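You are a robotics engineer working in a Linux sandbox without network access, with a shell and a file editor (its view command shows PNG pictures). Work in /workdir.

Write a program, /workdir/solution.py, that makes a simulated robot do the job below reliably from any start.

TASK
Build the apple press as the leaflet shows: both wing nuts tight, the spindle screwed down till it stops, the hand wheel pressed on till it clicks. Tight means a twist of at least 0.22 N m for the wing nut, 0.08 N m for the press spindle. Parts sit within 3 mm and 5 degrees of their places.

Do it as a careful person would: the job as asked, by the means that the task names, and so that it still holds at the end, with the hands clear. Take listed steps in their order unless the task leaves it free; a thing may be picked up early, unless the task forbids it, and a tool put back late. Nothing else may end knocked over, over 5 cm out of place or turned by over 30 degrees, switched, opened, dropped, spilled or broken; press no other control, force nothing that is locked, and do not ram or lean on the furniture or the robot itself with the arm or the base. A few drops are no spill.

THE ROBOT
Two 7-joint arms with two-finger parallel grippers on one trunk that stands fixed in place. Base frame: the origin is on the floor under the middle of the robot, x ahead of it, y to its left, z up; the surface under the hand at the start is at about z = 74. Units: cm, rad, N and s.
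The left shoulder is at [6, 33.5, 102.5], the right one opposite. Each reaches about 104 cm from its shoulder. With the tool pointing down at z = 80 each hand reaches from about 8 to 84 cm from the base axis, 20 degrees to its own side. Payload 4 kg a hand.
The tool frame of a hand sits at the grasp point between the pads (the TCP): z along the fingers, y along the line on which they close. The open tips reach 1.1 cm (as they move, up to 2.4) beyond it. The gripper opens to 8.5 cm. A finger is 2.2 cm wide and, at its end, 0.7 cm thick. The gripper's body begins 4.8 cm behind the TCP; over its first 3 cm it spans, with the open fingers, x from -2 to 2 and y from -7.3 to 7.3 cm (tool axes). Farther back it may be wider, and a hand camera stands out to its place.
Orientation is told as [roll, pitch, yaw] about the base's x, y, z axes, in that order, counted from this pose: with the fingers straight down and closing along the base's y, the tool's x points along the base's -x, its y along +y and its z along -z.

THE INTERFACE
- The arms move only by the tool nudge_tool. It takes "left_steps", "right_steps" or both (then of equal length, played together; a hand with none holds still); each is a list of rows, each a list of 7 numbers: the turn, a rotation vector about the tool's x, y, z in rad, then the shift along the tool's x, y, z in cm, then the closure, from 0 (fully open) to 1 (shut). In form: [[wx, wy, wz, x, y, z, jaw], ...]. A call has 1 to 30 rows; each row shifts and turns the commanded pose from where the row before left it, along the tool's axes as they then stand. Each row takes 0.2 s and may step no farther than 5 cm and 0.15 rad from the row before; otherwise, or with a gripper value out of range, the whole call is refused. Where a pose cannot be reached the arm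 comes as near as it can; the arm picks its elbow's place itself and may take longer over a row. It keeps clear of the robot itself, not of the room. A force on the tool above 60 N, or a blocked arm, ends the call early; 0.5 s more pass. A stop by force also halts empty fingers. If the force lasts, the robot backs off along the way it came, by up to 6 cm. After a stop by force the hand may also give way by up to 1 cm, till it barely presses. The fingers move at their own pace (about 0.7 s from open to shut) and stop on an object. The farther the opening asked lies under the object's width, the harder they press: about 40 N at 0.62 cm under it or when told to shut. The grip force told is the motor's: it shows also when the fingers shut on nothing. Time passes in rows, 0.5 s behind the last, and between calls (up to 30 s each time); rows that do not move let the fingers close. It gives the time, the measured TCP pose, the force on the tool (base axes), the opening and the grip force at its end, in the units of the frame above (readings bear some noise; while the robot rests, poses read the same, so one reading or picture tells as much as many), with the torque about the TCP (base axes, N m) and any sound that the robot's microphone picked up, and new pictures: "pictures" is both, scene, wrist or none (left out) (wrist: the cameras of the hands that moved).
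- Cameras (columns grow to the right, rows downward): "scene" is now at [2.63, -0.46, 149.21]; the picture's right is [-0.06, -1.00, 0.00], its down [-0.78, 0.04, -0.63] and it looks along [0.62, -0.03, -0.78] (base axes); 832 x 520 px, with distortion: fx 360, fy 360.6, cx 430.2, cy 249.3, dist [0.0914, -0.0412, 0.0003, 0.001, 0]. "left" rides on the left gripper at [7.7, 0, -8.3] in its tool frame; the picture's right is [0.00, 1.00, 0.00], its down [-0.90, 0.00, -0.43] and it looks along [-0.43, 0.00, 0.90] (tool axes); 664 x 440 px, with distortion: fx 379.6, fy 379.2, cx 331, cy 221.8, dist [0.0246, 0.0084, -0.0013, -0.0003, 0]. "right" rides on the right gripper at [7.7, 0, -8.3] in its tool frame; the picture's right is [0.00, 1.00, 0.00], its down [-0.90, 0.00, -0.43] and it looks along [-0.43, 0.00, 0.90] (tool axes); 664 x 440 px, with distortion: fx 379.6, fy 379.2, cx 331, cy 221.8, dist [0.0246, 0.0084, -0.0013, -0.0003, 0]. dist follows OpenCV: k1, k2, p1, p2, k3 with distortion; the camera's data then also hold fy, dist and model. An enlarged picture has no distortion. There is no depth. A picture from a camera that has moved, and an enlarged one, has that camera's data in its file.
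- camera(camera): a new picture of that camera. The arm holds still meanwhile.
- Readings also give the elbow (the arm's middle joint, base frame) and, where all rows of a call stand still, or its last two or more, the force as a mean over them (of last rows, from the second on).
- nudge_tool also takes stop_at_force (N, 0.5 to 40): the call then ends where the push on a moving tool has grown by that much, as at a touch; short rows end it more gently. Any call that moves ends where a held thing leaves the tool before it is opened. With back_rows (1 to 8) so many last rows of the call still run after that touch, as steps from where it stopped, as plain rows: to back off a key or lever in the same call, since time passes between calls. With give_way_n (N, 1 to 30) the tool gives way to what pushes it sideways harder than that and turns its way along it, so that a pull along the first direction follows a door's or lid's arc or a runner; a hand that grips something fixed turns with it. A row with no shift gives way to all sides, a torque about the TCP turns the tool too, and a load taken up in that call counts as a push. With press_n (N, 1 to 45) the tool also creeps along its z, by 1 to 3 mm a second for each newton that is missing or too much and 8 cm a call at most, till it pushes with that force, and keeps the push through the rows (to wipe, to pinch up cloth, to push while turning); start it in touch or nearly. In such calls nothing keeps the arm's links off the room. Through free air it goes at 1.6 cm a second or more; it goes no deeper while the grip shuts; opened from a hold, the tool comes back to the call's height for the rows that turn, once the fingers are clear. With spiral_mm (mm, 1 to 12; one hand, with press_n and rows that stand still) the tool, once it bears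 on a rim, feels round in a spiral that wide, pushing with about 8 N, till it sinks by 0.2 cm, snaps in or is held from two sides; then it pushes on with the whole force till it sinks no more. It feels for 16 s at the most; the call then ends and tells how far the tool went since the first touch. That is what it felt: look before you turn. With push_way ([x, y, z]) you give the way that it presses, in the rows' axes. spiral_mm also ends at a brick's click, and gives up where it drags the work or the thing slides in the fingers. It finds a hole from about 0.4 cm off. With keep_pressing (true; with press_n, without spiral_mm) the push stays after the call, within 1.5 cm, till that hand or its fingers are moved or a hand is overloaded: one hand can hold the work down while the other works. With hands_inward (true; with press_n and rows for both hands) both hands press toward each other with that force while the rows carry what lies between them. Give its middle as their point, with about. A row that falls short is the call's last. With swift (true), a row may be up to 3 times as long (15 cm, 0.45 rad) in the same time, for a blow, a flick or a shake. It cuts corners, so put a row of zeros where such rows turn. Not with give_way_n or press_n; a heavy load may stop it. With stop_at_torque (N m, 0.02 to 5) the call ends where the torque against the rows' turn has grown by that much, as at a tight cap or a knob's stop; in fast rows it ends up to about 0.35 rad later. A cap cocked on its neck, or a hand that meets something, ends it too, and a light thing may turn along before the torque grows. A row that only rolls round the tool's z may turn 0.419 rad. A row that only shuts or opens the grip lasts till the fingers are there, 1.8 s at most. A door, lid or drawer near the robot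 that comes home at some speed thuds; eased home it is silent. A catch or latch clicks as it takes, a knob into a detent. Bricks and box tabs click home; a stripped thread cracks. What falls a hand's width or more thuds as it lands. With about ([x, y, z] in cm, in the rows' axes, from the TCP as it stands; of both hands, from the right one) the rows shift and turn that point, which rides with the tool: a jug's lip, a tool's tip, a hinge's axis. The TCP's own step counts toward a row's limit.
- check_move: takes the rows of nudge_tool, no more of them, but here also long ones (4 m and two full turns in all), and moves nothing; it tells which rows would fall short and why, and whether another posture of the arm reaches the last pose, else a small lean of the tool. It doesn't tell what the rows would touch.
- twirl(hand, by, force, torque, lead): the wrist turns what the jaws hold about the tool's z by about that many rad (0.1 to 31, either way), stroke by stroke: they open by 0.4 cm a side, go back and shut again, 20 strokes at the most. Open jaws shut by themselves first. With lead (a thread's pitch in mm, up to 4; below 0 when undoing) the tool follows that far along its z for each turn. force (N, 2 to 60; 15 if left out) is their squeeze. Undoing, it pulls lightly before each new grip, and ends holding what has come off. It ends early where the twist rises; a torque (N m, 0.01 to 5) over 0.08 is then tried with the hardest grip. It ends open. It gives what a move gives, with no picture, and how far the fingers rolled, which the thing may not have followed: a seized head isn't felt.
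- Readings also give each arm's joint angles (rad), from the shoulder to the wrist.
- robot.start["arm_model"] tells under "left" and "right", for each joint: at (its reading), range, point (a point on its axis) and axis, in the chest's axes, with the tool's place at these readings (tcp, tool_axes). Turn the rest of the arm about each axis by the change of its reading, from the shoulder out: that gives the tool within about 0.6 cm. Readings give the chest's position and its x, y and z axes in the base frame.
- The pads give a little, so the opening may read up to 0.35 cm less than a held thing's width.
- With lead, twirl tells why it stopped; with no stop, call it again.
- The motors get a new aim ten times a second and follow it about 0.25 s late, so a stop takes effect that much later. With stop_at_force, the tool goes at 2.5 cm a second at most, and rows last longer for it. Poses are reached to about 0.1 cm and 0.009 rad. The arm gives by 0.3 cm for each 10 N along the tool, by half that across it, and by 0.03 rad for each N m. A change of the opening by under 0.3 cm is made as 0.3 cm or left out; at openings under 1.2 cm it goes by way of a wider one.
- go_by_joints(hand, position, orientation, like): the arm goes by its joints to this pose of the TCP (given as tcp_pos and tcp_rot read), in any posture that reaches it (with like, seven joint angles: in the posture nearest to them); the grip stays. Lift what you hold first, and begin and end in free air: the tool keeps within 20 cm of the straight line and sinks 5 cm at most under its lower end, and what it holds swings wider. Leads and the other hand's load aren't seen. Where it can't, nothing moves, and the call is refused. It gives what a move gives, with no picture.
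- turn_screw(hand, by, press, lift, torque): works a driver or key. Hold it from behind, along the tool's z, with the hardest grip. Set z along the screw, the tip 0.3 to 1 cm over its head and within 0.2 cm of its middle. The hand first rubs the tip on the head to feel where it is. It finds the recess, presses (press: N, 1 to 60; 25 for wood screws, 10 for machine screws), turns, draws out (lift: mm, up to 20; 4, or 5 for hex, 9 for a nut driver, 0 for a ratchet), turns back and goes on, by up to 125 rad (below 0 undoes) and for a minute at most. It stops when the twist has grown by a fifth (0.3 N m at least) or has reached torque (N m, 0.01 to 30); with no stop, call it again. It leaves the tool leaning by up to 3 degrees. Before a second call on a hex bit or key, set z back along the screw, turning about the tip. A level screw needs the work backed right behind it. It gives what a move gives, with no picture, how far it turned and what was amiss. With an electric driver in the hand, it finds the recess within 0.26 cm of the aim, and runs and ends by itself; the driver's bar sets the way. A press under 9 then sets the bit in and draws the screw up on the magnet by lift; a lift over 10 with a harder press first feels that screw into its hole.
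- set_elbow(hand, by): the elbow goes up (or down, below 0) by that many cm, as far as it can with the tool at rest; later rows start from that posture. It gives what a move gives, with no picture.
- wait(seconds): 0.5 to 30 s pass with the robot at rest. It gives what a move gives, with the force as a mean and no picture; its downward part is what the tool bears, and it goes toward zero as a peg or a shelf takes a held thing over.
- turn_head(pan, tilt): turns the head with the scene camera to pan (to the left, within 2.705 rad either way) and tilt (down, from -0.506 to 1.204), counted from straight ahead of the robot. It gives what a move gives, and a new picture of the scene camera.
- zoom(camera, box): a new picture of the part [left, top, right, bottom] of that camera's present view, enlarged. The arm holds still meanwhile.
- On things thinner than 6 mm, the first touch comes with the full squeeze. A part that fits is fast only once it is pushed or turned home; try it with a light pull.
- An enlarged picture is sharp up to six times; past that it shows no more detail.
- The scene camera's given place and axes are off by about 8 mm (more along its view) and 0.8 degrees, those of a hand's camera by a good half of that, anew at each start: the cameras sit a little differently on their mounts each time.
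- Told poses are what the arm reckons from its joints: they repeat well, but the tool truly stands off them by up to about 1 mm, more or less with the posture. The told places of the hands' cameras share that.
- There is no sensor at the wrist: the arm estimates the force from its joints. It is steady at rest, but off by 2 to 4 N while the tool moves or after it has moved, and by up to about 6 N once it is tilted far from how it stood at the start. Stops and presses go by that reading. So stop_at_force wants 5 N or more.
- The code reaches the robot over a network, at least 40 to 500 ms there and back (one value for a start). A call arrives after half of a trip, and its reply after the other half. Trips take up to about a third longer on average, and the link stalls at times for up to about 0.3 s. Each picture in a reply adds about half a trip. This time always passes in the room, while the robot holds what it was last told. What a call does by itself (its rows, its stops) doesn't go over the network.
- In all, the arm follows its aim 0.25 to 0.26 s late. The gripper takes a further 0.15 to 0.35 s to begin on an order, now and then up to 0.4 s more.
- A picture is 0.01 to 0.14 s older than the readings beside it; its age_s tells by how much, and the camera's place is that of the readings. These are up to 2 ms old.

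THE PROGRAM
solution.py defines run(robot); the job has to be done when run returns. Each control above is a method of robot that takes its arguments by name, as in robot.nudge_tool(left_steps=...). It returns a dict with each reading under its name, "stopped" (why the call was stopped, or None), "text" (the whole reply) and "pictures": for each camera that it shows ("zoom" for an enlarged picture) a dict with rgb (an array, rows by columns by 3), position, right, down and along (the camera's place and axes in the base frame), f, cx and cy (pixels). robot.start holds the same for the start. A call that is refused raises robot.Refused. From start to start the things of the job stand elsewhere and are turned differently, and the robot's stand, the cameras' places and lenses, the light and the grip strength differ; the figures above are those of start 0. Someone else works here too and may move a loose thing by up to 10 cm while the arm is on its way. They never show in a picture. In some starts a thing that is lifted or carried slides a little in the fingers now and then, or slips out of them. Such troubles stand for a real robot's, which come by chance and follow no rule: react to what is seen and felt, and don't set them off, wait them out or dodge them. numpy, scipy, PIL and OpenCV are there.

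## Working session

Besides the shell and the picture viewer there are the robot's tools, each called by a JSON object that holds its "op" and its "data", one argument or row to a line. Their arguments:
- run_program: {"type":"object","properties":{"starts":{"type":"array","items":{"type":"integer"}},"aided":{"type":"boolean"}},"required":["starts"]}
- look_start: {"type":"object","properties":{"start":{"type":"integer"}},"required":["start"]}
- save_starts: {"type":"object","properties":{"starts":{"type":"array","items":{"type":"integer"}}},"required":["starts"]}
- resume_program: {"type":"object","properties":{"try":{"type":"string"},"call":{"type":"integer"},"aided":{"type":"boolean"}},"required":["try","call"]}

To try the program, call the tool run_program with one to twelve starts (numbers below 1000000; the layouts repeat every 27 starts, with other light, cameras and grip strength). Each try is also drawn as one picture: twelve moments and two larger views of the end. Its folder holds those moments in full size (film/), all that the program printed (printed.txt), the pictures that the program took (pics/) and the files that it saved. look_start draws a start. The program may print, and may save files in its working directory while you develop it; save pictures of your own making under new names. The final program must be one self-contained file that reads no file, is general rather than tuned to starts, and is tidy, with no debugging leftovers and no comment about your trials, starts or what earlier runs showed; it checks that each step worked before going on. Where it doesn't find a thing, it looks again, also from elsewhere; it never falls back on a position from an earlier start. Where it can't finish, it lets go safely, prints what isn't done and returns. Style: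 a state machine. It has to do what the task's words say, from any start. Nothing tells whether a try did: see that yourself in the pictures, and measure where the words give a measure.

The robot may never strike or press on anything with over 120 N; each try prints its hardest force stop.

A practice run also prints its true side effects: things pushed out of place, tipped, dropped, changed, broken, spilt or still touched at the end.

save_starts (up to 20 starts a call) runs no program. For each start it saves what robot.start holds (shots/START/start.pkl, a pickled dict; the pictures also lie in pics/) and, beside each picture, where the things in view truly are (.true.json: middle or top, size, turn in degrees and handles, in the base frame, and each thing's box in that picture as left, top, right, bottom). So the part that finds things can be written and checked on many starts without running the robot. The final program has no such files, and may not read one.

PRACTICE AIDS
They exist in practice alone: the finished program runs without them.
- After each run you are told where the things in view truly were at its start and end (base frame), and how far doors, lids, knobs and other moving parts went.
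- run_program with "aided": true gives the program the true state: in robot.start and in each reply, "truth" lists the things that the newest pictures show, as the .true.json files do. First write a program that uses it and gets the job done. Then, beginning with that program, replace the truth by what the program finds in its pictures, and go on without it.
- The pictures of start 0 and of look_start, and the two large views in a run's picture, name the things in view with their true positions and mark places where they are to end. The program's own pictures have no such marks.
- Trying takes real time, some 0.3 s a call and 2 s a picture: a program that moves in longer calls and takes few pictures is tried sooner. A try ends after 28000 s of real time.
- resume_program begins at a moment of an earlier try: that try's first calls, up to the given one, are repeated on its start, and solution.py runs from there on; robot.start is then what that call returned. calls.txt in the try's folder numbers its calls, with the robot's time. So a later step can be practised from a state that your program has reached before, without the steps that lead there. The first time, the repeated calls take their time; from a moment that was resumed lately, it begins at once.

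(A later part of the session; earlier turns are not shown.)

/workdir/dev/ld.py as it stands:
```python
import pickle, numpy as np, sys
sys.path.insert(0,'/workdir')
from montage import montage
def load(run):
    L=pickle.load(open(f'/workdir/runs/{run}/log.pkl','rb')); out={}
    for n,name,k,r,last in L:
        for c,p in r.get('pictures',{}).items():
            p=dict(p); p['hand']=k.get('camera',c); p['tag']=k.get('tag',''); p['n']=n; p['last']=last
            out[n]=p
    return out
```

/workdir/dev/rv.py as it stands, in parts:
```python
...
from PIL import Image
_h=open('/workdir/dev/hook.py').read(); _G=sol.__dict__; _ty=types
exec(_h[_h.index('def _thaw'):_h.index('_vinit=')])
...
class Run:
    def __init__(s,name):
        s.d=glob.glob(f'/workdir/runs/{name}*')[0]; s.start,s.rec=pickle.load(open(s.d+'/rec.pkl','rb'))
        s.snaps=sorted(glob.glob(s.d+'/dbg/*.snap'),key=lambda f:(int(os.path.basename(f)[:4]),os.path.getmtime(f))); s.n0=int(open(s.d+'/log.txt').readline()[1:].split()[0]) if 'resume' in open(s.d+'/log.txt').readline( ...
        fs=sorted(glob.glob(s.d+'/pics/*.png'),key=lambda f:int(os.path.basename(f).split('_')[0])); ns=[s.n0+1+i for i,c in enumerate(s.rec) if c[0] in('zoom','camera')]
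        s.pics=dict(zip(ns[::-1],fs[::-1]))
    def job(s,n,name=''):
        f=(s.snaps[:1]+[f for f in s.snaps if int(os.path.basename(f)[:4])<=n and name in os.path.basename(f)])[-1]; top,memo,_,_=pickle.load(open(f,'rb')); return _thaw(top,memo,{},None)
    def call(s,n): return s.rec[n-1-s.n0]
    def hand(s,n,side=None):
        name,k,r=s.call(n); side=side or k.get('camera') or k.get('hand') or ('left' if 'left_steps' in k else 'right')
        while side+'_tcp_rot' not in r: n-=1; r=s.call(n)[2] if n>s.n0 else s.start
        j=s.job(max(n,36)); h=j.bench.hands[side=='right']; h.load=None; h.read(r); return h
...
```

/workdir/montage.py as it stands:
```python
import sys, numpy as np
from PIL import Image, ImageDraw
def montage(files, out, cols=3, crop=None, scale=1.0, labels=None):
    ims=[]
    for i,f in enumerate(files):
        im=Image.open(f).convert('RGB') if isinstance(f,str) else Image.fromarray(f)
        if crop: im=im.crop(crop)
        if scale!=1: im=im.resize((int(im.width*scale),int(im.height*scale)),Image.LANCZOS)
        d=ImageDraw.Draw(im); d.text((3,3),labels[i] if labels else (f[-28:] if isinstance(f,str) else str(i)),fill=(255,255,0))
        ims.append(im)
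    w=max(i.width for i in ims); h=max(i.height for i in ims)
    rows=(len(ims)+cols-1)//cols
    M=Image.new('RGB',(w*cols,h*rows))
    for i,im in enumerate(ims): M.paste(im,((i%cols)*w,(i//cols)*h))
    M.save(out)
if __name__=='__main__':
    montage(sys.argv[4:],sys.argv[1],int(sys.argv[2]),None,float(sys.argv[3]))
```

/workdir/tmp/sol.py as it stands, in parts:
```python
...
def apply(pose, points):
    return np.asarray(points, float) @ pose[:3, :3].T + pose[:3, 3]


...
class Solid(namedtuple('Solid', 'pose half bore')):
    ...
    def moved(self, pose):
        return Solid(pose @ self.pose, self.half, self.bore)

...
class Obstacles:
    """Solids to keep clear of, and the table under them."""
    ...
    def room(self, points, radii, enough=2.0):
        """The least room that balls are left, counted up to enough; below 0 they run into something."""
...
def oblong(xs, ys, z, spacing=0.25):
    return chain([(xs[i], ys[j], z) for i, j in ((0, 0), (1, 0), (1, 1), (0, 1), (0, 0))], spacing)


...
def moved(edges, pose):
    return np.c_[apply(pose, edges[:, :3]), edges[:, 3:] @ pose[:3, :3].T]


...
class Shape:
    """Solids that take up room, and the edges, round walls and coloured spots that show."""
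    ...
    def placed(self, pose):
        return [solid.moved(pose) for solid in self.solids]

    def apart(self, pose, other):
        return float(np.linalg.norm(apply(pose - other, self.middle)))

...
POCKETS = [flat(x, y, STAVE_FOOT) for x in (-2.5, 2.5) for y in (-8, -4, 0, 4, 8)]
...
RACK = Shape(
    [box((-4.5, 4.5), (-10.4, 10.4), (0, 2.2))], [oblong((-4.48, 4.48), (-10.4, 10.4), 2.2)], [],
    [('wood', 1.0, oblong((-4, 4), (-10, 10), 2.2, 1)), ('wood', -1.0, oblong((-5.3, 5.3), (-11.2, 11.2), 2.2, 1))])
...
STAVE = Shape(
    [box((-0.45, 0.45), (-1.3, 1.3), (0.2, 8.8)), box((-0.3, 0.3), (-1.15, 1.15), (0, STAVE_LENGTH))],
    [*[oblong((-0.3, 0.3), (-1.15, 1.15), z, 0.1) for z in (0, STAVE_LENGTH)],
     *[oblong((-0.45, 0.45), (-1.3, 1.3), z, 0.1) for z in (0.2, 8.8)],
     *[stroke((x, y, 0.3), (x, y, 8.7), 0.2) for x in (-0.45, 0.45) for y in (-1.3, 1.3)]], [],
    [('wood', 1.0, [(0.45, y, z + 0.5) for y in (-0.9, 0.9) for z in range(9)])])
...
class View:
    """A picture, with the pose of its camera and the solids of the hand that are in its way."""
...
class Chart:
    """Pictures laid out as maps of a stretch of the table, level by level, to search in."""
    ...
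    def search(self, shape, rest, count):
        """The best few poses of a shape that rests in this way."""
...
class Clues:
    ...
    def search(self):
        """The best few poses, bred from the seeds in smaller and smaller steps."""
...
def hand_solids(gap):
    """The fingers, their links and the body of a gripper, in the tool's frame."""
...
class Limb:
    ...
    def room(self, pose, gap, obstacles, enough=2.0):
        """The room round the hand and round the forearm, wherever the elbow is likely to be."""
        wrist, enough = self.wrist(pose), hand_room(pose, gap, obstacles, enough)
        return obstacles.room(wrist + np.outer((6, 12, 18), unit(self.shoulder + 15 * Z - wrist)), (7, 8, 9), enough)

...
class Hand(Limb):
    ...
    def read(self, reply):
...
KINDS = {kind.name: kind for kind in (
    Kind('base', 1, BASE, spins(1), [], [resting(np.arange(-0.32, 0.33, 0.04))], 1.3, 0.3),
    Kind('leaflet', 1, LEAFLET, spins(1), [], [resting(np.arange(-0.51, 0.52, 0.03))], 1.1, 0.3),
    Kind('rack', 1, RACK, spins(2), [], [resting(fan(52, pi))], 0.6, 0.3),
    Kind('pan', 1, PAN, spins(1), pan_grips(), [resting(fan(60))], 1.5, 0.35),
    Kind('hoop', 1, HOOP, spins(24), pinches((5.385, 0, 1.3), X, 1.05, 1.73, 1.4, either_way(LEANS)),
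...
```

View /workdir/tmp/a.png

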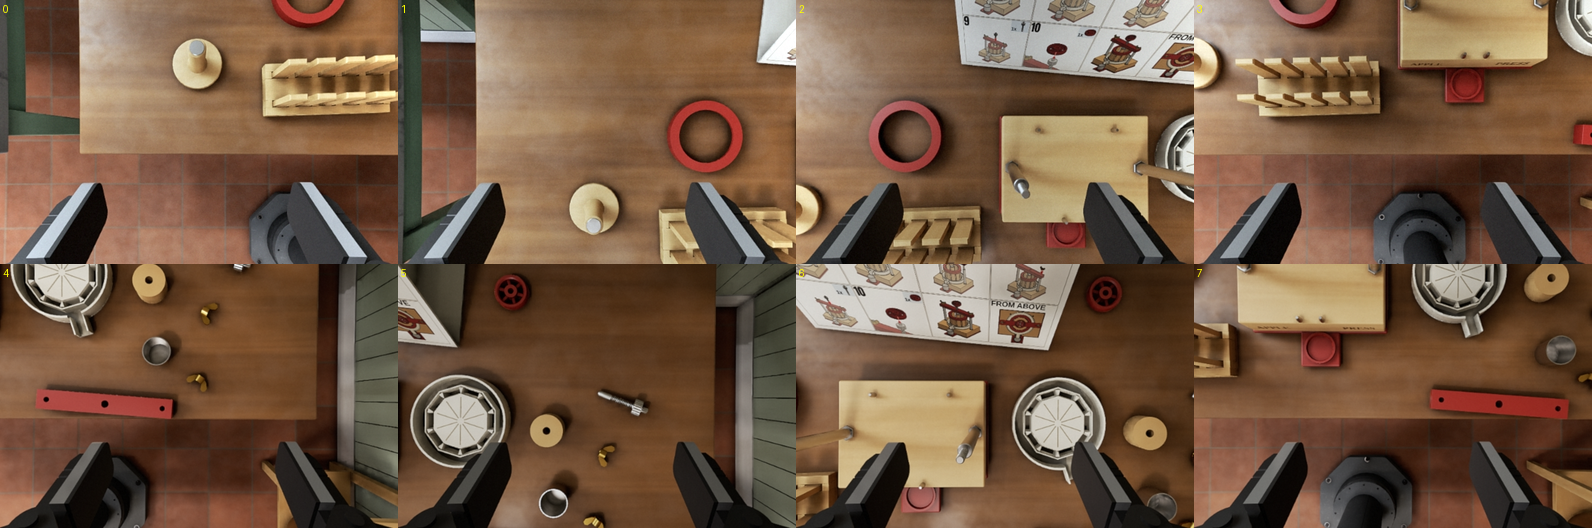

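```bash
cd /workdir && cat src/20_shapes.py src/50_hand.py
```

```text
# ------------------------------------------------------------------------------ the shapes

class Shape:
    """Solids that take up room, and the edges, round walls and coloured spots that show."""

    def __init__(self, solids, edges=(), barrels=(), marks=()):
        self.solids, self.barrels = list(solids), list(barrels)
        self.edges = np.vstack([np.zeros((0, 6)), *edges])
        self.marks = [(tint, weight, np.asarray(points)[:, :3]) for tint, weight, points in marks]
        self.tint = marks[0][0] if marks else None
        self.skin = np.vstack([np.zeros((0, 3))] + [solid.surface(0.8) for solid in solids])
        self.middle = self.skin.mean(0) if solids else np.zeros(3)

    def placed(self, pose):
        return [solid.moved(pose) for solid in self.solids]

    def apart(self, pose, other):
        return float(np.linalg.norm(apply(pose - other, self.middle)))

    def outline(self, eye):
        return np.vstack([self.edges] + [flanks(barrel, eye) for barrel in self.barrels])


def patch(xs, ys, z, spacing):
    return np.array([(x, y, z) for x in np.arange(xs[0], xs[1] + 0.01, spacing)
                     for y in np.arange(ys[0], ys[1] + 0.01, spacing)])


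def mirrored(points):
    return [(side * x, y, z) for side in (-1, 1) for x, y, z in points]


DECK, SHOULDER, LEAD_IN, STUD_TOP = 5.6, 18.35, 21.15, 21.75
POSTS = ((0.0, -10.1), (0.0, 10.1))
PINS = ((-8.35, -1.75), (-8.35, 1.75), (6.0, -6.0), (6.0, 6.0))
SEAT = (-11.68, 0.0, 1.2)
SLOT_RADIUS, SLOT_FLOOR, GRATE = 5.23, 0.4, 2.0
STAVE_LENGTH, STAVE_FOOT = 9.0, 0.6
POCKETS = [flat(x, y, STAVE_FOOT) for x in (-2.5, 2.5) for y in (-8, -4, 0, 4, 8)]
BEAM_THICKNESS, PLATE_TOP = 2.0, 8.7
NECK, COLLAR, PEG = 6.49, 7.91, 9.11
ENTERED, SCREWED, WHEEL_TRAVEL = 17.6, 16.52, 0.4
KNURL, BOSS, HUB = 1.45, 0.75, 1.4
NUT_PITCH, SPINDLE_PITCH = 0.125, 0.175

BASE = Shape(
    [box((-8.8, 8.3), (-11.6, 11.6), (0, DECK - 0.17)), box((-9.2, 8.7), (-12, 12), (0, 0.7)),
     box((-15.1, -8.8), (-3.5, 3.5), (0, SEAT[2])), tube(2.74, (0, 1.65), 2.41, SEAT[:2]),
     *[tube(0.8, (DECK, SHOULDER), at=at) for at in POSTS], *[tube(1.1, (DECK, DECK + 0.5), at=at) for at in POSTS],
     *[tube(0.4, (SHOULDER, STUD_TOP), at=at) for at in POSTS], *[tube(0.36, (DECK, 6.8), at=at) for at in PINS]],
    [oblong((-8.8, 8.3), (-11.6, 11.6), DECK - 0.2), *[ring(0.8, SHOULDER, at) for at in POSTS],
     ring(2.74, 1.65, SEAT[:2]), ring(2.41, 1.65, SEAT[:2])],
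    [*[Barrel(0.8, (6.2, 18.2), at) for at in POSTS], *[Barrel(0.39, (18.6, 21.5), at) for at in POSTS]],
    [('wood', 1.0, patch((-8, 7.5), (-11, 11), DECK, 2.2)), ('red', 0.5, patch((-14.5, -9.5), (-3, 3), 1, 1.5)),
     ('wood', -0.5, oblong((-10, 9.5), (-12.8, 12.8), DECK, 2))])

RACK = Shape(
    [box((-4.5, 4.5), (-10.4, 10.4), (0, 2.2))], [oblong((-4.48, 4.48), (-10.4, 10.4), 2.2)], [],
    [('wood', 1.0, oblong((-4, 4), (-10, 10), 2.2, 1)), ('wood', -1.0, oblong((-5.3, 5.3), (-11.2, 11.2), 2.2, 1))])

STAND = Shape(
    [tube(2.8, (0, 3.0))], [ring(2.8, 3.0), ring(0.67, 3.0)], [],
    [('wood', 1.0, ring(1.8, 3.0)), ('wood', -0.5, ring(0.2, 3.0)), ('wood', -0.5, ring(3.8, 3.0))])

CARD = turn(Y * radians(32))
LEAFLET = Shape(
    [box((0, 0.6), (-21.2, 21.2), (0.3, 31.1)).moved(shift(X * x) @ turn(Z * yaw) @ CARD)
     for x, yaw in ((0, 0), (33, pi))],
    [moved(chain([(0, -21.2, 12), (0, -21.2, 0.2), (0, 21.2, 0.2), (0, 21.2, 12)], 0.5), CARD)], [],
    [('pale', 1.0, apply(CARD, [(0, y, z) for y in range(-20, 21, 2) for z in (1.2, 2.4, 9.4)])),
     ('pale', -1.0, patch((-1.5, -1.5), (-20, 20), 0, 2)),
     ('pale', -0.3, apply(CARD, [(0, y, z) for y in (-22.5, 22.5) for z in (1.2, 2.4, 4.7)]))])

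CUP = Shape(
    [tube(2.38, (2.7, 3.6), 2.2), tube(2.26, (1.4, 2.7), 2.1), tube(2.12, (0, 1.4))],
    [ring(2.4, 3.6), ring(2.25, 3.6), ring(2.09, 0)], [Barrel(2.1, (0.1, 3.5), flare=0.29)],
    [('pale', 0.5, np.vstack([ring(1.6, 2.5), ring(2.3, 3.6)])), ('pale', -0.5, ring(3.2, 3.6)),
     ('wood', -1.0, ring(1.6, 3.6)), ('red', -1.0, ring(2.3, 3.6))])

PAN_SECTOR = np.vstack([*[stroke((r, -w, GRATE), (r, w, GRATE), 0.3) for r, w in ((6.08, 1.8), (4.58, 1.2))],
                        stroke((5.88, -1.1, GRATE), (5.88, 1.1, GRATE), 0.4)])
PAN = Shape(
    [tube(8.0, (0, 2.6), 7.65), tube(8.0, (0, 0.5)), tube(6.2, (0, GRATE)), box((7.9, 10.8), (-1.3, 1.3), (0, 2.0))],
    [ring(8.01, 2.6, spacing=0.35, gap=0.2), ring(7.66, 2.6, spacing=0.35, gap=0.2), around(PAN_SECTOR, 10),
     *[stroke((8.3, y, 2.0), (10.7, y, 2.0), 0.15) for y in (-1.3, 1.3)]], [],
    [('pale', 1.0, np.vstack([ring(3.0, GRATE, spacing=1), ring(7.4, 2.6, spacing=2)])),
     ('pale', 0.5, patch((8.6, 10.4), (-0.8, 0.8), 1.5, 0.8)), ('pale', -1.0, ring(8.8, 2.6, spacing=1, gap=0.3))])

STAVE = Shape(
    [box((-0.45, 0.45), (-1.3, 1.3), (0.2, 8.8)), box((-0.3, 0.3), (-1.15, 1.15), (0, STAVE_LENGTH))],
    [*[oblong((-0.3, 0.3), (-1.15, 1.15), z, 0.1) for z in (0, STAVE_LENGTH)],
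     *[oblong((-0.45, 0.45), (-1.3, 1.3), z, 0.1) for z in (0.2, 8.8)],
     *[stroke((x, y, 0.3), (x, y, 8.7), 0.2) for x in (-0.45, 0.45) for y in (-1.3, 1.3)]], [],
    [('wood', 1.0, [(0.45, y, z + 0.5) for y in (-0.9, 0.9) for z in range(9)])])

HOOP = Shape(
    [tube(6.25, (0, 1.8), 5.9), tube(6.25, (1.4, 1.8), 4.65)], [ring(6.25, 1.8), ring(4.65, 1.8)], [],
    [('red', 1.0, ring(5.45, 1.8, spacing=1)), ('red', -0.5, ring(3.5, 1.8, spacing=1)),
     ('red', -0.5, ring(7.2, 1.8, spacing=1))])

PLATE = Shape(
    [tube(4.44, (0, 1.07)), tube(1.39, (1.07, 8.5)), tube(1.04, (8.5, PLATE_TOP))],
    [ring(4.44, 1.05), ring(1.36, 8.52), ring(1.04, PLATE_TOP, spacing=0.12)], [Barrel(1.39, (2.4, 8.2))],
    [('wood', 1.0, ring(3.4, 1.2, spacing=1)), ('wood', -1.0, ring(5.3, 1.2, spacing=1))])

TOPS = {'base': Shape(BASE.solids, [ring(0.8, SHOULDER, at, 0.1) for at in POSTS],
                      [*[Barrel(0.8, (13, 18.2), at) for at in POSTS], *BASE.barrels[2:]]),
        'plate': Shape(PLATE.solids, [ring(1.36, 8.52, spacing=0.1), ring(1.04, PLATE_TOP, spacing=0.1)],
                       [Barrel(1.39, (6.5, 8.2))])}

BEAM = Shape(
    [box((-1.7, 1.7), (-11.8, 11.8), (0, BEAM_THICKNESS))],
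    [*[np.vstack([oblong((-1.7, 1.7), (-11.8, 11.8), z), ring(0.65, z), *[ring(0.465, z, at) for at in POSTS]])
       for z in (0, BEAM_THICKNESS)],
     *[stroke((x, y, 0), (x, y, BEAM_THICKNESS), 0.15) for x in (-1.7, 1.7) for y in (-11.8, 11.8)]], [],
    [('red', 1.0, patch((-1.1, 1.1), (-11, 11), BEAM_THICKNESS, 2.2)),
     ('red', -1.0, oblong((-2.8, 2.8), (-12.8, 12.8), BEAM_THICKNESS, 1.5))])

WING = ((0.75, 0.2), (1.2, 0.4), (2.0, 1.3), (2.0, 1.9), (1.6, 2.2), (1.1, 2.0), (0.72, 1.1))
NUT = Shape(
    [tube(BOSS, (0, 1.1), 0.43),
     *both_sides([box((1.1, 1.98), (-0.2, 0.2), (1.3, 2.0)), box((0.7, 1.3), (-0.2, 0.2), (0.5, 1.3))])],
    [around(np.vstack([chain([(x, y, z) for x, z in WING], 0.1) for y in (-0.2, 0.2)]), 2),
     around(np.vstack([stroke((x, -0.16, z), (x, 0.16, z), 0.08) for x, z in WING[3:6]]), 2),
     ring(0.8, 0, spacing=0.15), ring(0.8, 1.1, spacing=0.08), ring(0.43, 1.1, spacing=0.08)], [],
    [('brass', 1.0, mirrored([(0.3, 0, 0.55), (1.15, 0, 1.0), (1.5, 0, 1.5), (1.5, 0, 1.85)])),
     ('brass', -1.0, mirrored([(0.2, 0, 1.9), (1.8, 0, 0.2), (2.6, 0, 1.6), (0.4, 0, -0.6)]))])

SPINDLE = Shape(
    [tube(0.57, (0, NECK)), tube(KNURL - 0.04, (NECK, COLLAR)), tube(0.48, (COLLAR, PEG))],
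    [ring(KNURL - 0.04, NECK, spacing=0.15), ring(KNURL - 0.04, COLLAR, spacing=0.15), ring(0.38, PEG), ring(0.56, 0)],
    [Barrel(0.56, (0.2, 2.4)), Barrel(0.6, (2.8, NECK)), Barrel(KNURL, (NECK, COLLAR)),
     Barrel(0.52, (COLLAR, PEG - 0.3))],
    [('pale', 1.0, [(0, 0, z) for z in np.arange(0.5, PEG, 0.5)] + [(x, 0, 7.1) for x in (-0.9, -0.5, 0.5, 0.9)] * 2),
     ('pale', -1.0, mirrored([(1.3, 0, z) for z in (0.5, 2, 3.5, 5, 8.7)]) + [(0, 0, -0.7), (0, 0, PEG + 0.7)])])

WHEEL = Shape(
    [tube(2.85, (0, 1.4), 2.15), tube(1.1, (0, 1.4), 0.52)],
    [ring(2.85, 0.9), ring(2.2, 1.3), ring(1.1, 1.4), ring(0.52, 1.4)], [],
    [('red', 1.0, np.vstack([ring(2.5, 1.4), ring(0.85, 1.4)])), ('red', -1.0, ring(3.7, 1.4))])


class Hand(Limb):
    """One arm of the robot: its readings, its moves and its camera."""

    def __init__(self, robot, side):
        super().__init__(side, robot.start)
        self.robot, self.side = robot, side
        self.correction, self.mount, self.ground = np.eye(4), CAMERA, None
        self.opening, self.clicked = FULL_GAP, False
        self.load, self.in_hand, self.held_gap = None, np.eye(4), 0.0
        self.read(robot.start)
        self.aim, self.settled = self.pose, 1

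    def read(self, reply):
        def value(name):
            return np.array(reply[f'{self.side}_{name}'], float)

        self.pose = frame(Rotation.from_euler('xyz', value('tcp_rot')).as_matrix(), value('tcp_pos')) @ DOWN
        self.gap, self.torque, self.joints = float(value('finger_gap')), value('torque'), value('joint angles')
        self.clicked = self.clicked or any(sound in reply['text'] for sound in ('snap', 'click'))
        if self.load:
            self.load.pose = self.pose @ self.in_hand

    def rows(self, poses):
        """The steps through the poses. The robot rounds them, so each makes up for the one before."""
        rows, reached = [], self.aim
        for pose in poses:
            step = inverse(reached) @ pose
            turned, shifted = turn_between(np.eye(4), step).round(4), step[:3, 3].round(2)
            rows.append([*turned.tolist(), *shifted.tolist(), 1 - self.opening / FULL_GAP])
            reached = reached @ shift(shifted) @ turn(turned)
        return rows

    def follow(self, poses, **options):
        """Moves through the poses, one to a row. Tells whether it got to the end."""
        for end in range((len(poses) - 1) % 30 + 1, len(poses) + 1, 30):
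            part = poses[max(end - 30, 0):end]
            reply = self.robot.nudge_tool(**{f'{self.side}_steps': self.rows(part)}, **options)
            self.read(reply)
            lost = bool(reply['stopped']) or distance(self.pose, part[-1]) > 1.2 or angle(self.pose, part[-1]) > 0.08
            self.settled = 1 if lost or 'press_n' in options else min(self.settled + 1, 4)
            self.aim = blend(part[-1], self.pose, 0 if options and self.settled > 1 else 1 / self.settled)
            if lost:
                return False
        return True

    def slide(self, pose, step=2.0, **options):
        return self.follow(line(self.aim, pose, step, min(0.12, step / 10)), **options)

    def roll(self, by, step, **options):
        """Turns about the tool's z; forward is the way that tightens."""
        count = max(1, ceil(abs(by) / step))
        return self.follow([self.aim @ turn(Z * by * k / count) for k in range(1, count + 1)], **options)

    def wound(self):
        """How far the last joint is turned forward from its middle."""
        return self.sign * self.joints[6]

    def twist(self):
        """The torque against tightening, read at rest."""
        self.follow([self.aim] * 2)
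        return self.torque[2]

    def drift(self):
        """How far the joints have strayed from the easiest posture for the hand's pose."""
        return np.abs(self.joints - self.postures(self.pose)[0][0]).max()

    def swing(self, pose):
        """Goes by the joints, to end in an easy posture."""
        joints = self.postures(pose)[0][0]
        orientation = Rotation.from_matrix((pose @ DOWN)[:3, :3]).as_euler('xyz')
        try:
            self.read(self.robot.go_by_joints(hand=self.side, position=pose[:3, 3].tolist(),
                                              orientation=orientation.tolist(), like=joints.tolist()))
        except self.robot.Refused:
            return False
        self.aim, self.settled = self.pose, 1
        return distance(self.pose, pose) < 1.0

    def open_to(self, gap):
        self.opening = float(np.clip(gap, 0, FULL_GAP))
        self.follow([self.aim] * 2)

    def holds(self):
        """Tells whether the load is still between the fingers."""
        return bool(self.load) and self.gap > min(self.held_gap - 0.2, self.opening + 0.3)

    def solids(self):
        fingers, links = hand_solids(round(min(max(self.gap - 0.3, 0), FULL_GAP), 1))
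        return [solid.moved(self.pose) for solid in fingers + links]

    def photograph(self, points=None):
        """A picture of the hand's camera, enlarged so that it just holds the points, if there are any."""
        if points is not None:
            local = apply(inverse(self.pose @ self.mount), points)
            pixels = np.clip(PICTURE / 2 + 380 * local[:, :2] / np.maximum(local[:, 2:], 1), 0, PICTURE)
            half = PICTURE / 2 * max(1 / 6, ((np.ptp(pixels, axis=0) + 8) / PICTURE).max())
            if half[0] < 0.42 * PICTURE[0]:
                middle = np.clip((pixels.min(0) + pixels.max(0)) / 2, half, PICTURE - half)
                window = np.rint([*(middle - half), *(middle + half)]).astype(int).tolist()
                return self.robot.zoom(camera=self.side, box=window)['pictures']['zoom']
        return self.robot.camera(camera=self.side)['pictures'][self.side]

    def view(self, points=None):
        return View(self.photograph(points), self.correction, self.solids(), self.ground)

    def calibrate(self):
        """Finds how the camera really sits on the hand, from the fingers at three openings."""
        self.mount, sightings = CAMERA, []
        for gap, strips in reversed(STRIPS.items()):
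            self.open_to(gap)
            corners = list(itertools.product((-0.4, 2.8), (-gap / 2 - 2, gap / 2 + 2), (tip(gap) - 4, tip(gap) + 1)))
            sightings.append((View(self.photograph(apply(self.pose, corners)), np.eye(4)), strips))
        self.correction, support = calibrate_camera(sightings, self.pose)
        self.mount = inverse(self.pose) @ sightings[0][0].pose @ self.correction
        return support > 0.45

    def looking(self, eye, target, roll=0.0):
        """The pose that puts the camera at eye, looking at target, on the hand's far side but for roll."""
        along = unit(np.subtract(target, eye))
        right = unit(np.cross(along, heading(roll) + Z * 0.01))
        return frame(np.c_[right, np.cross(along, right), along], eye) @ inverse(self.mount)

    def parking(self, ahead=62.0):
        spot = np.array([ahead, self.sign * 52, TABLE])
        return self.looking(spot + 48 * Z, spot, self.sign * 0.3)
```

```bash
cd /workdir && nproc && free -g | head -2 && cat > tmp/t41.py <<'EOF'
# collect first surveys of all recorded runs -> tmp/sv/NAME.pkl
import sys; sys.path[:0]=['/workdir/dev','/workdir/tmp']
from rv import *
import os,re
os.makedirs('tmp/sv',exist_ok=True)
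for d in sorted(glob.glob('runs/0[123]*')):
    name=os.path.basename(d)
    try:
        log=open(d+'/log.txt').read()
        if 'resume' in log[:40] or '>> survey' not in log or not os.path.exists(d+'/rec.pkl'): continue
        if os.path.exists(f'tmp/sv/{name}.pkl'): continue
        a=int(re.search(r'\[(\d+) \d+\] >> survey',log).group(1)); b=int(re.search(r'\[(\d+) \d+\]    find base',log).group(1))
        R=Run(name); ns=[n for n in sorted(R.pics) if a<n<=b]
        out=[]
        for n in ns:
            nm,k,r=R.call(n); p=dict(list(r['pictures'].values())[0]); h=R.hand(n); p['rgb']=np.array(Image.open(R.pics[n]).convert('RGB'))
            out.append((h.side,p,h.correction,h.pose))
        j=R.job(b+1,'choose')
        pickle.dump({'views':out,'found':[(t.name,t.pose) for t in j.bench.things]},open(f'tmp/sv/{name}.pkl','wb'))
        print(name,len(ns),len(j.bench.things),end='; ')
    except Exception as e: print(name,'ERR',repr(e)[:80])
EOF
python3 tmp/t41.py
```

```text
2
               total        used        free      shared  buff/cache   available
Mem:               3           0           3           0           0           3
020_start12 8 23; 020_start23 8 23; 020_start25 8 23; 020_start5 8 23; 021_start0 8 23; 021_start11 8 23; 021_start13 8 23; 021_start2 8 23; 021_start3 8 23; 021_start6 8 23; 021_start8 8 23; 021_start9 8 0; 022_start14 8 23; 022_start17 8 23; 022_start18 8 23; 022_start19 8 23; 022_start21 8 23; 022_start22 8 23; 023_start100 8 23; 023_start101 8 23; 023_start102 8 23; 023_start103 8 23; 023_start104 8 23; 023_start105 8 23; 024_start200 8 23; 024_start201 8 23; 024_start202 8 23; 024_start203 8 23; 024_start204 8 23; 024_start205 8 23; 027_start106 8 23; 027_start107 8 23; 027_start108 8 23; 027_start109 8 23; 027_start110 8 23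; 027_start111 8 23; 027_start112 8 23; 027_start113 8 0; 028_start0 8 23; 028_start10 7 23; 028_start109 8 23; 028_start112 8 23; 028_start15 8 23; 028_start16 8 23; 028_start7 8 23; 029_start114 8 23; 029_start115 8 23; 029_start116 8 23; 029_start117 8 23; 029_start118 8 23; 029_start119 8 23; 029_start120 8 23; 029_start121 8 0; 032_start122 8 23; 032_start123 8 23; 032_start124 8 23; 032_start125 8 23; 032_start126 8 23; 032_start127 8 23; 032_start128 8 0; 032_start129 8 23; 
```

```bash
cd /workdir && for r in 021_start9 027_start113 029_start121; do echo $r; grep -E "find .* None|>> survey" runs/$r/log.txt | head -5; done; cat > tmp/svl.py <<'EOF'
import sys; sys.path[:0]=['/workdir/dev','/workdir/tmp']
from sv import *
import sol,os,re,collections
NAMES=sorted(os.path.basename(f)[:-4] for f in glob.glob('/workdir/tmp/sv/*.pkl'))
def layout(name): return int(name.split('start')[1])%27
def views(name):
    S=pickle.load(open(f'/workdir/tmp/sv/{name}.pkl','rb')); f,l=hand_solids(8.2); V=[]
    for side,p,c,T in S['views']:
        v=View(p,c,[x.moved(T) for x in f+l]); v.rgb=p['rgb']; v.side=side; V.append(v)
    return V
def refs():
    f='/workdir/tmp/refs.pkl'
    if os.path.exists(f): return pickle.load(open(f,'rb'))
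    by=collections.defaultdict(list)
    for n in NAMES:
        F=pickle.load(open(f'/workdir/tmp/sv/{n}.pkl','rb'))['found']
        if F: by[layout(n)].append((n,[(k,p) for k,p in F if k!='stave']))
    pickle.dump(dict(by),open(f,'wb')); return dict(by)
if __name__=='__main__':
    R=refs(); print(sorted(R))
    for l,runs in sorted(R.items()):
        a=runs[-1][1]
        for n,F in runs[:-1]:
            d={k:min(KINDS[k].shape.apart(p,q) for kk,q in a if kk==k) for k,p in F}
            print(l,n,runs[-1][0],{k:round(v,1) for k,v in d.items() if v>0.5})
EOF
python3 tmp/svl.py
```

```text
021_start9
[16 31] >> survey
[33 57]    find stand None
[33 57] >> survey
027_start113
[16 31] >> survey
[35 62]    find stand None
[35 62] >> survey
029_start121
[16 32] >> survey
[35 66]    find stand None
[35 66] >> survey
[0, 1, 2, 3, 4, 5, 6, 7, 8, 9, 10, 11, 12, 13, 14, 15, 16, 17, 18, 19, 20, 21, 22, 23, 24, 25, 26]
0 021_start0 028_start0 {}
0 027_start108 028_start0 {}
1 027_start109 028_start109 {}
2 021_start2 027_start110 {}
3 021_start3 027_start111 {}
4 027_start112 028_start112 {}
6 021_start6 029_start114 {}
7 028_start7 029_start115 {}
8 021_start8 029_start116 {}
10 028_start10 029_start118 {'base': 10.0, 'leaflet': 22.6, 'rack': 6.5, 'pan': 13.1, 'hoop': 16.7, 'plate': 14.5, 'stand': 10.1, 'beam': 5.7, 'wheel': 13.2, 'spindle': 25.9, 'cup': 12.5, 'nut': 41.0}
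11 021_start11 029_start119 {'leaflet': 0.7, 'rack': 0.5, 'hoop': 0.6, 'plate': 0.5}
11 024_start200 029_start119 {}
12 020_start12 029_start120 {}
12 024_start201 029_start120 {'leaflet': 0.7}
13 021_start13 024_start202 {'leaflet': 0.6}
14 022_start14 032_start122 {}
14 024_start203 032_start122 {}
15 024_start204 032_start123 {}
15 028_start15 032_start123 {'leaflet': 0.5}
16 024_start205 032_start124 {}
16 028_start16 032_start124 {}
17 022_start17 032_start125 {}
18 022_start18 032_start126 {}
19 022_start19 032_start127 {}
19 023_start100 032_start127 {}
21 022_start21 032_start129 {}
21 023_start102 032_start129 {}
22 022_start22 023_start103 {}
23 020_start23 023_start104 {}
25 020_start25 027_start106 {}
```

```bash
cd /workdir && rm -f tmp/sv/028_start10.pkl tmp/refs.pkl && python3 tmp/svl.py >/dev/null && cat > tmp/t42.py <<'EOF'
# margins of the finder: true score vs best false, for ground variants
from svl import *
cv2.setNumThreads(1)
REF={l:r[-1][1] for l,r in refs().items()}
LOADED=Shape(RACK.solids+[s for p in POCKETS for s in STAVE.placed(p)],
   [oblong((-4.48,4.48),(-10.4,10.4),2.2),*[moved(oblong((-0.45,0.45),(-1.3,1.3),8.8,0.2),p) for p in POCKETS]],[],
   [('wood',1.0,oblong((-4,4),(-10,10),2.2,1)),('wood',-1.0,oblong((-5.3,5.3),(-11.2,11.2),2.2,1))])
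def grounds(V,variant):
    if variant==0: return
    for side in ('left','right'):
        own=[v for v in V if v.side==side]; g=np.median([v.ground for v in own],0)
        for v in own:
            if variant==1: v.ground=g; continue
            px=v.image[::4,::4].reshape(-1,3); r=np.log((px+6)/(g+6)); d=np.abs(r-r[:,1:2]).max(1)
            v.ground=np.median(px[(d<0.1)&(np.abs(r[:,1])<0.5)],0)
def margins(name,variant,kinds):
    V=views(name); grounds(V,variant); ch=Chart(V,(36,-72),(104,72),0.25); ref=REF[layout(name)]; out={}
    for k in kinds:
        kk=k.rstrip('2'); kind=KINDS[kk]; shape=LOADED if k=='rack2' else kind.shape
        order=list(KINDS); before=[s for n,p in ref if order.index(n)<order.index(kk) for s in KINDS[n].shape.placed(p)]; ob=Obstacles(before,0.0)
        c=ch.search(shape,kind.rests[0],8); mine=[p for n,p in ref if n==kk]
        true=min(max([s for s,p in c if kind.shape.apart(p,q)<1.3] or [0]) for q in mine)
        false=max([s for s,p in c if min(kind.shape.apart(p,q) for q in mine)>6 and ob.room(apply(p,kind.shape.skin),0.0)>-0.8] or [0])
        out[k]=(true,false)
    return out
if __name__=='__main__':
    part,kinds,variants=int(sys.argv[1]),sys.argv[2].split(','),[int(x) for x in sys.argv[3].split(',')]
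    names=[n for n in NAMES if len(sys.argv)<5 or re.search(sys.argv[4],n)]
    res={}
    for n in names[part::2]:
        for var in variants: res[n,var]=margins(n,var,kinds)
    pickle.dump(res,open(f'/workdir/tmp/m{part}.pkl','wb'))
EOF
cat > tmp/t43.py <<'EOF'
import pickle,numpy as np
r={**pickle.load(open('tmp/m0.pkl','rb')),**pickle.load(open('tmp/m1.pkl','rb'))}
for k in next(iter(r.values())):
    for var in sorted({v for _,v in r}):
        a=np.array([m[k] for (n,v),m in r.items() if v==var]); ns=[n for n,v in r if v==var]; d=a[:,0]-a[:,1]
        print('%-8s v%d true min %.2f p10 %.2f med %.2f | false max %.2f med %.2f | margin min %.2f (%s) p10 %.2f'%(k,var,a[:,0].min(),np.percentile(a[:,0],10),np.median(a[:,0]),a[:,1].max(),np.median(a[:,1]),d.min(),ns[d.argmin()],np.percentile(d,10)))
EOF
export OMP_NUM_THREADS=1 OPENBLAS_NUM_THREADS=1; time (for p in 0 1; do PYTHONPATH=tmp python3 tmp/t42.py $p base,rack,rack2,stand,plate,cup,nut 0,1,2 '032|029|021_start9|113|023' & done; wait); python3 tmp/t43.py
```

```text
Traceback (most recent call last):
  File "/workdir/tmp/t42.py", line 2, in <module>
    from svl import *
  File "/workdir/tmp/svl.py", line 2, in <module>
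    from sv import *
  File "/workdir/dev/sv.py", line 2, in <module>
    from sol import *
  File "/workdir/tmp/sol.py", line 14, in <module>
    import cv2
ModuleNotFoundError: No module named 'cv2'
Traceback (most recent call last):
  File "/workdir/tmp/t42.py", line 2, in <module>
    from svl import *
  File "/workdir/tmp/svl.py", line 2, in <module>
    from sv import *
  File "/workdir/dev/sv.py", line 2, in <module>
    from sol import *
  File "/workdir/tmp/sol.py", line 14, in <module>
    import cv2
ModuleNotFoundError: No module named 'cv2'

real	0m0.085s
user	0m0.137s
sys	0m0.027s
Traceback (most recent call last):
  File "/workdir/tmp/t43.py", line 2, in <module>
    r={**pickle.load(open('tmp/m0.pkl','rb')),**pickle.load(open('tmp/m1.pkl','rb'))}
                     ~~~~^^^^^^^^^^^^^^^^^^^
FileNotFoundError: [Errno 2] No such file or directory: 'tmp/m0.pkl'
```

```bash
cd /workdir && export OMP_NUM_THREADS=1 OPENBLAS_NUM_THREADS=1; time (for p in 0 1; do python3 tmp/t42.py $p base,rack,rack2,stand,plate,cup,nut 0,1,2 '032|029|021_start9|113|023' & done; wait); python3 tmp/t43.py
```

```text
base     v0 true min 1.25 p10 1.45 med 1.56 | false max 0.00 med 0.00 | margin min 1.25 (032_start128) p10 1.45
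base     v1 true min 1.39 p10 1.43 med 1.57 | false max 0.00 med 0.00 | margin min 1.39 (027_start113) p10 1.43
base     v2 true min 1.39 p10 1.46 med 1.61 | false max 0.00 med 0.00 | margin min 1.39 (032_start122) p10 1.46
rack     v0 true min 0.68 p10 0.84 med 1.08 | false max 0.97 med 0.29 | margin min -0.03 (032_start128) p10 0.12
rack     v1 true min 0.70 p10 0.79 med 1.07 | false max 0.98 med 0.00 | margin min 0.01 (032_start128) p10 0.14
rack     v2 true min 0.71 p10 0.83 med 1.06 | false max 0.95 med 0.00 | margin min -0.00 (032_start128) p10 0.13
rack2    v0 true min 0.67 p10 0.78 med 0.98 | false max 0.70 med 0.53 | margin min 0.16 (032_start128) p10 0.40
rack2    v1 true min 0.64 p10 0.74 med 0.97 | false max 0.70 med 0.48 | margin min 0.19 (032_start128) p10 0.36
rack2    v2 true min 0.65 p10 0.76 med 0.94 | false max 0.67 med 0.47 | margin min 0.18 (032_start128) p10 0.37
stand    v0 true min 0.86 p10 1.00 med 1.28 | false max 0.95 med 0.59 | margin min 0.26 (032_start122) p10 0.36
stand    v1 true min 1.03 p10 1.09 med 1.38 | false max 0.90 med 0.61 | margin min 0.24 (032_start122) p10 0.45
stand    v2 true min 1.10 p10 1.23 med 1.46 | false max 0.89 med 0.60 | margin min 0.44 (032_start122) p10 0.55
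plate    v0 true min 1.17 p10 1.37 med 1.47 | false max 0.62 med 0.43 | margin min 0.79 (021_start9) p10 0.94
plate    v1 true min 1.25 p10 1.38 med 1.48 | false max 0.55 med 0.44 | margin min 0.86 (021_start9) p10 0.94
plate    v2 true min 1.13 p10 1.34 med 1.47 | false max 0.54 med 0.43 | margin min 0.75 (021_start9) p10 0.93
cup      v0 true min 0.78 p10 0.86 med 0.93 | false max 0.41 med 0.37 | margin min 0.39 (023_start101) p10 0.49
cup      v1 true min 0.76 p10 0.83 med 0.92 | false max 0.42 med 0.37 | margin min 0.37 (023_start101) p10 0.46
cup      v2 true min 0.90 p10 0.92 med 0.99 | false max 0.43 med 0.37 | margin min 0.49 (023_start101) p10 0.54
nut      v0 true min 0.96 p10 1.10 med 1.22 | false max 0.94 med 0.00 | margin min 0.03 (023_start103) p10 0.30
nut      v1 true min 0.99 p10 1.10 med 1.22 | false max 0.94 med 0.00 | margin min 0.07 (023_start103) p10 0.30
nut      v2 true min 0.97 p10 1.12 med 1.23 | false max 0.93 med 0.00 | margin min 0.04 (023_start103) p10 0.29
real	5m1.495s
user	9m20.539s
sys	0m34.150s
```

```bash
cd /workdir && cat tmp/sub.py && cat src/10_geometry.py | sed -n 1,265p
```

```text
def _p(p): return '/workdir/'+(p if '/' in p else 'src/'+p+('' if p.endswith('.py') else '.py'))
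def sub(p,a,b):
    p=_p(p); s=open(p).read(); assert s.count(a)==1,(p,s.count(a),a); open(p,'w').write(s.replace(a,b))
def cut(p,start,end,new):
    """replace from start (inclusive) up to end (exclusive; None = EOF)"""
    p=_p(p); s=open(p).read(); a=s.index(start); b=s.index(end,a+1) if end else len(s)
    open(p,'w').write(s[:a]+new+s[b:])
"""Builds the apple press of the leaflet with two arms and their hand cameras.

The parts are known by their shapes. They are found by matching their outlines in pictures,
taken with a grip that suits both the place they lie in and the place they go to, set in under
a force guard, and looked at again. Lengths are in cm, angles in rad, poses are 4 x 4 matrices.
"""
import contextlib
import itertools
from collections import Counter, namedtuple
from dataclasses import dataclass
from functools import cached_property, lru_cache
from math import acos, atan2, ceil, cos, hypot, pi, radians, sin, sqrt

import cv2
import numpy as np
from scipy.spatial.transform import Rotation

TABLE = 74.0
X, Y, Z = np.eye(3)
DOWN = np.diag([-1.0, 1.0, -1.0, 1.0])


class Trouble(Exception):
    """A step did not go as it should; it may leave a doubt about where a thing is."""

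    def __init__(self, message, doubt=None):
        super().__init__(message)
        self.doubt = doubt


# ---------------------------------------------------------------------------------- poses

def frame(rotation=np.eye(3), position=(0.0, 0.0, 0.0)):
    pose = np.eye(4)
    pose[:3, :3], pose[:3, 3] = rotation, position
    return pose


def shift(vector):
    return frame(position=vector)


def turn(vector, about=(0.0, 0.0, 0.0)):
    """The turn by a rotation vector about a point."""
    rotation = cv2.Rodrigues(np.asarray(vector, float))[0]
    return frame(rotation, about - rotation @ about)


def lifted(poses, height):
    return shift(Z * height) @ poses


def flat(x, y, z, yaw=0.0):
    return shift((x, y, z)) @ turn(Z * yaw)


def inverse(pose):
    return frame(pose[:3, :3].T, -pose[:3, :3].T @ pose[:3, 3])


def apply(pose, points):
    return np.asarray(points, float) @ pose[:3, :3].T + pose[:3, 3]


def unit(vector):
    vector = np.asarray(vector, float)
    return vector / (np.linalg.norm(vector, axis=-1, keepdims=True) + 1e-12)


def heading(angle):
    return np.array([cos(angle), sin(angle), 0.0])


def grown(points, margin):
    return np.vstack([points + margin * way for way in (X, -X, Y, -Y)])


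def yaw_of(pose):
    return atan2(pose[1, 0], pose[0, 0])


def wrap(angle, period=2 * pi):
    return (angle + period / 2) % period - period / 2


def turn_between(a, b):
    """The rotation vector, in base axes, that takes the axes of a to those of b."""
    return Rotation.from_matrix(b[:3, :3] @ a[:3, :3].T).as_rotvec()


def distance(a, b):
    return float(np.linalg.norm(a[:3, 3] - b[:3, 3]))


def angle(a, b):
    return float(np.linalg.norm(turn_between(a, b)))


def displace(pose, twist):
    """The pose shifted by twist[:3] and turned by twist[3:] about its origin, in base axes."""
    return shift(twist[:3]) @ turn(twist[3:], pose[:3, 3]) @ pose


def blend(a, b, share):
    return displace(a, share * np.r_[b[:3, 3] - a[:3, 3], turn_between(a, b)])


def line(a, b, step=3.0, swing=0.12):
    """Evenly spaced poses after a, up to and with b."""
    count = max(1, ceil(distance(a, b) / step), ceil(angle(a, b) / swing))
    return [blend(a, b, k / count) for k in range(1, count + 1)]


# --------------------------------------------------------------------------------- solids

class Solid(namedtuple('Solid', 'pose half bore')):
    """A box of these half sizes or, where bore is a radius, a tube about its z."""

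    def moved(self, pose):
        return Solid(pose @ self.pose, self.half, self.bore)

    def local(self, points):
        return (points - self.pose[:3, 3]) @ self.pose[:3, :3]

    def distances(self, points):
        """Signed distances of points from the surface."""
        local = np.abs(self.local(points))
        if self.bore is None:
            out = local - self.half
        else:
            radius = np.hypot(local[..., 0], local[..., 1])
            across = radius - self.half[0]
            if self.bore:
                across = np.maximum(across, self.bore - radius)
            out = np.stack([across, local[..., 2] - self.half[2]], -1)
        return np.linalg.norm(np.maximum(out, 0), axis=-1) + np.minimum(out.max(-1), 0)

    def hides(self, points, eye, skin=0.04):
        """Which of the points the solid hides from the eye."""
        start = self.local(points)
        way = self.local(eye) - start + 1e-9
        ends = np.stack([(sign * (self.half - skin) - start) / way for sign in (-1, 1)])
        enter, leave = np.maximum(ends.min(0).max(1), 0), np.minimum(ends.max(0).min(1), 1)
        if self.bore is None:
            return enter < leave
        square = (way[:, :2] ** 2).sum(1)
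        middle = -(start[:, :2] * way[:, :2]).sum(1) / square
        miss = (start[:, :2] ** 2).sum(1) - middle ** 2 * square
        outer, inner = (np.sqrt(np.maximum(radius ** 2 - miss, 0) / square)
                        for radius in (self.half[0] - skin, self.bore + skin * (self.bore > 0)))
        enter, leave = np.maximum(enter, middle - outer), np.minimum(leave, middle + outer)
        return (enter < leave) & ((enter < middle - inner) | (leave > middle + inner))

    def surface(self, spacing):
        """Points spread over the surface."""
        def spread(low, high):
            return np.linspace(low, high, ceil((high - low) / spacing) + 1)

        if self.bore is None:
            grid = np.stack(np.meshgrid(*[spread(-h, h) for h in self.half]), -1).reshape(-1, 3)
            return apply(self.pose, grid[(np.abs(grid) > self.half - 1e-6).any(1)])
        points = []
        for radius in spread(self.bore, self.half[0]):
            on_wall = radius == self.half[0] or 0 < radius == self.bore
            count = max(1, ceil(2 * pi * radius / spacing))
            for z in spread(-self.half[2], self.half[2]) if on_wall else (-self.half[2], self.half[2]):
                points += [radius * heading(2 * pi * k / count) + Z * z for k in range(count)]
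        return apply(self.pose, points)


def box(xs, ys, zs):
    ends = np.array([xs, ys, zs], float)
    return Solid(shift(ends.mean(1)), np.abs(ends[:, 1] - ends[:, 0]) / 2, None)


def tube(radius, zs, bore=0.0, at=(0.0, 0.0)):
    return Solid(shift((*at, (zs[0] + zs[1]) / 2)), np.array([radius, radius, (zs[1] - zs[0]) / 2]), bore)


def bar(a, b, width, thickness):
    """A box round the stretch from a to b in the y-z plane, this wide along x."""
    a, b = np.array([0.0, *a]), np.array([0.0, *b])
    along = unit(b - a)
    half = np.array([width, thickness, np.linalg.norm(b - a) + 0.7 * thickness]) / 2
    return Solid(frame(np.c_[X, np.cross(along, X), along], (a + b) / 2), half, None)


def both_sides(solids):
    """The solids with their twins half a turn round z."""
    return list(solids) + [solid.moved(turn(Z * pi)) for solid in solids]


def hidden(solids, points, eye):
    mask = np.zeros(len(points), bool)
    for solid in solids:
        mask |= solid.hides(points, eye)
    return mask


class Obstacles:
    """Solids to keep clear of, and the table under them."""

    def __init__(self, solids, floor=TABLE):
        self.solids, self.floor = list(solids), floor
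        self.centres = np.reshape([solid.pose[:3, 3] for solid in self.solids], (-1, 3))
        self.reaches = np.reshape([np.abs(solid.pose[:3, :3]) @ solid.half for solid in self.solids], (-1, 3))

    def room(self, points, radii, enough=2.0):
        """The least room that balls are left, counted up to enough; below 0 they run into something."""
        radii = np.broadcast_to(radii, len(points))
        low, high = (points - radii[:, None]).min(0), (points + radii[:, None]).max(0)
        least = min(enough, low[2] - self.floor)
        bounds = (np.maximum(low - self.centres, self.centres - high) - self.reaches).max(1)
        for k in np.argsort(bounds):
            if bounds[k] >= least or least < 0:
                break
            least = min(least, (self.solids[k].distances(points) - radii).min())
        return float(least)


# ------------------------------------------------------------------------------- outlines

def stroke(a, b, spacing=0.25):
    """An edge as rows of a point and the way the edge runs there."""
    a, b = np.array(a, float), np.array(b, float)
    count = max(2, round(np.linalg.norm(b - a) / spacing))
    shares = (np.arange(count)[:, None] + 0.5) / count
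    return np.c_[a + (b - a) * shares, np.tile(unit(b - a), (count, 1))]


def chain(corners, spacing=0.25):
    return np.vstack([stroke(a, b, spacing) for a, b in zip(corners, corners[1:])])


def oblong(xs, ys, z, spacing=0.25):
    return chain([(xs[i], ys[j], z) for i, j in ((0, 0), (1, 0), (1, 1), (0, 1), (0, 0))], spacing)


def ring(radius, z, at=(0.0, 0.0), spacing=0.25, gap=0.0):
    """A level circle, left open by the angle gap to either side of +x."""
    count = max(20, round(2 * pi * radius / spacing))
    angles = gap + (2 * pi - 2 * gap) * (np.arange(count) + 0.5) / count
    c, s = np.cos(angles), np.sin(angles)
    return np.c_[at[0] + radius * c, at[1] + radius * s, np.full(count, z), -s, c, 0 * c]


def moved(edges, pose):
    return np.c_[apply(pose, edges[:, :3]), edges[:, 3:] @ pose[:3, :3].T]


def around(edges, count):
    """The edges repeated count times round z."""
    return np.vstack([moved(edges, turn(Z * 2 * pi * k / count)) for k in range(count)])


Barrel = namedtuple('Barrel', 'radius zs at flare', defaults=[(0.0, 0.0), 0.0])


def flanks(barrel, eye):
    """The two lines along which a round wall turns away from the eye."""
    towards = eye[:2] - barrel.at
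    spread = acos(min(1.0, barrel.radius / (hypot(*towards) + 1e-9)))
    ways = [heading(atan2(towards[1], towards[0]) + side * spread) for side in (-1, 1)]
    return np.vstack([stroke((*barrel.at, barrel.zs[0]) + barrel.radius * way,
                             (*barrel.at, barrel.zs[1]) + (barrel.radius + barrel.flare) * way, 0.15) for way in ways])
```

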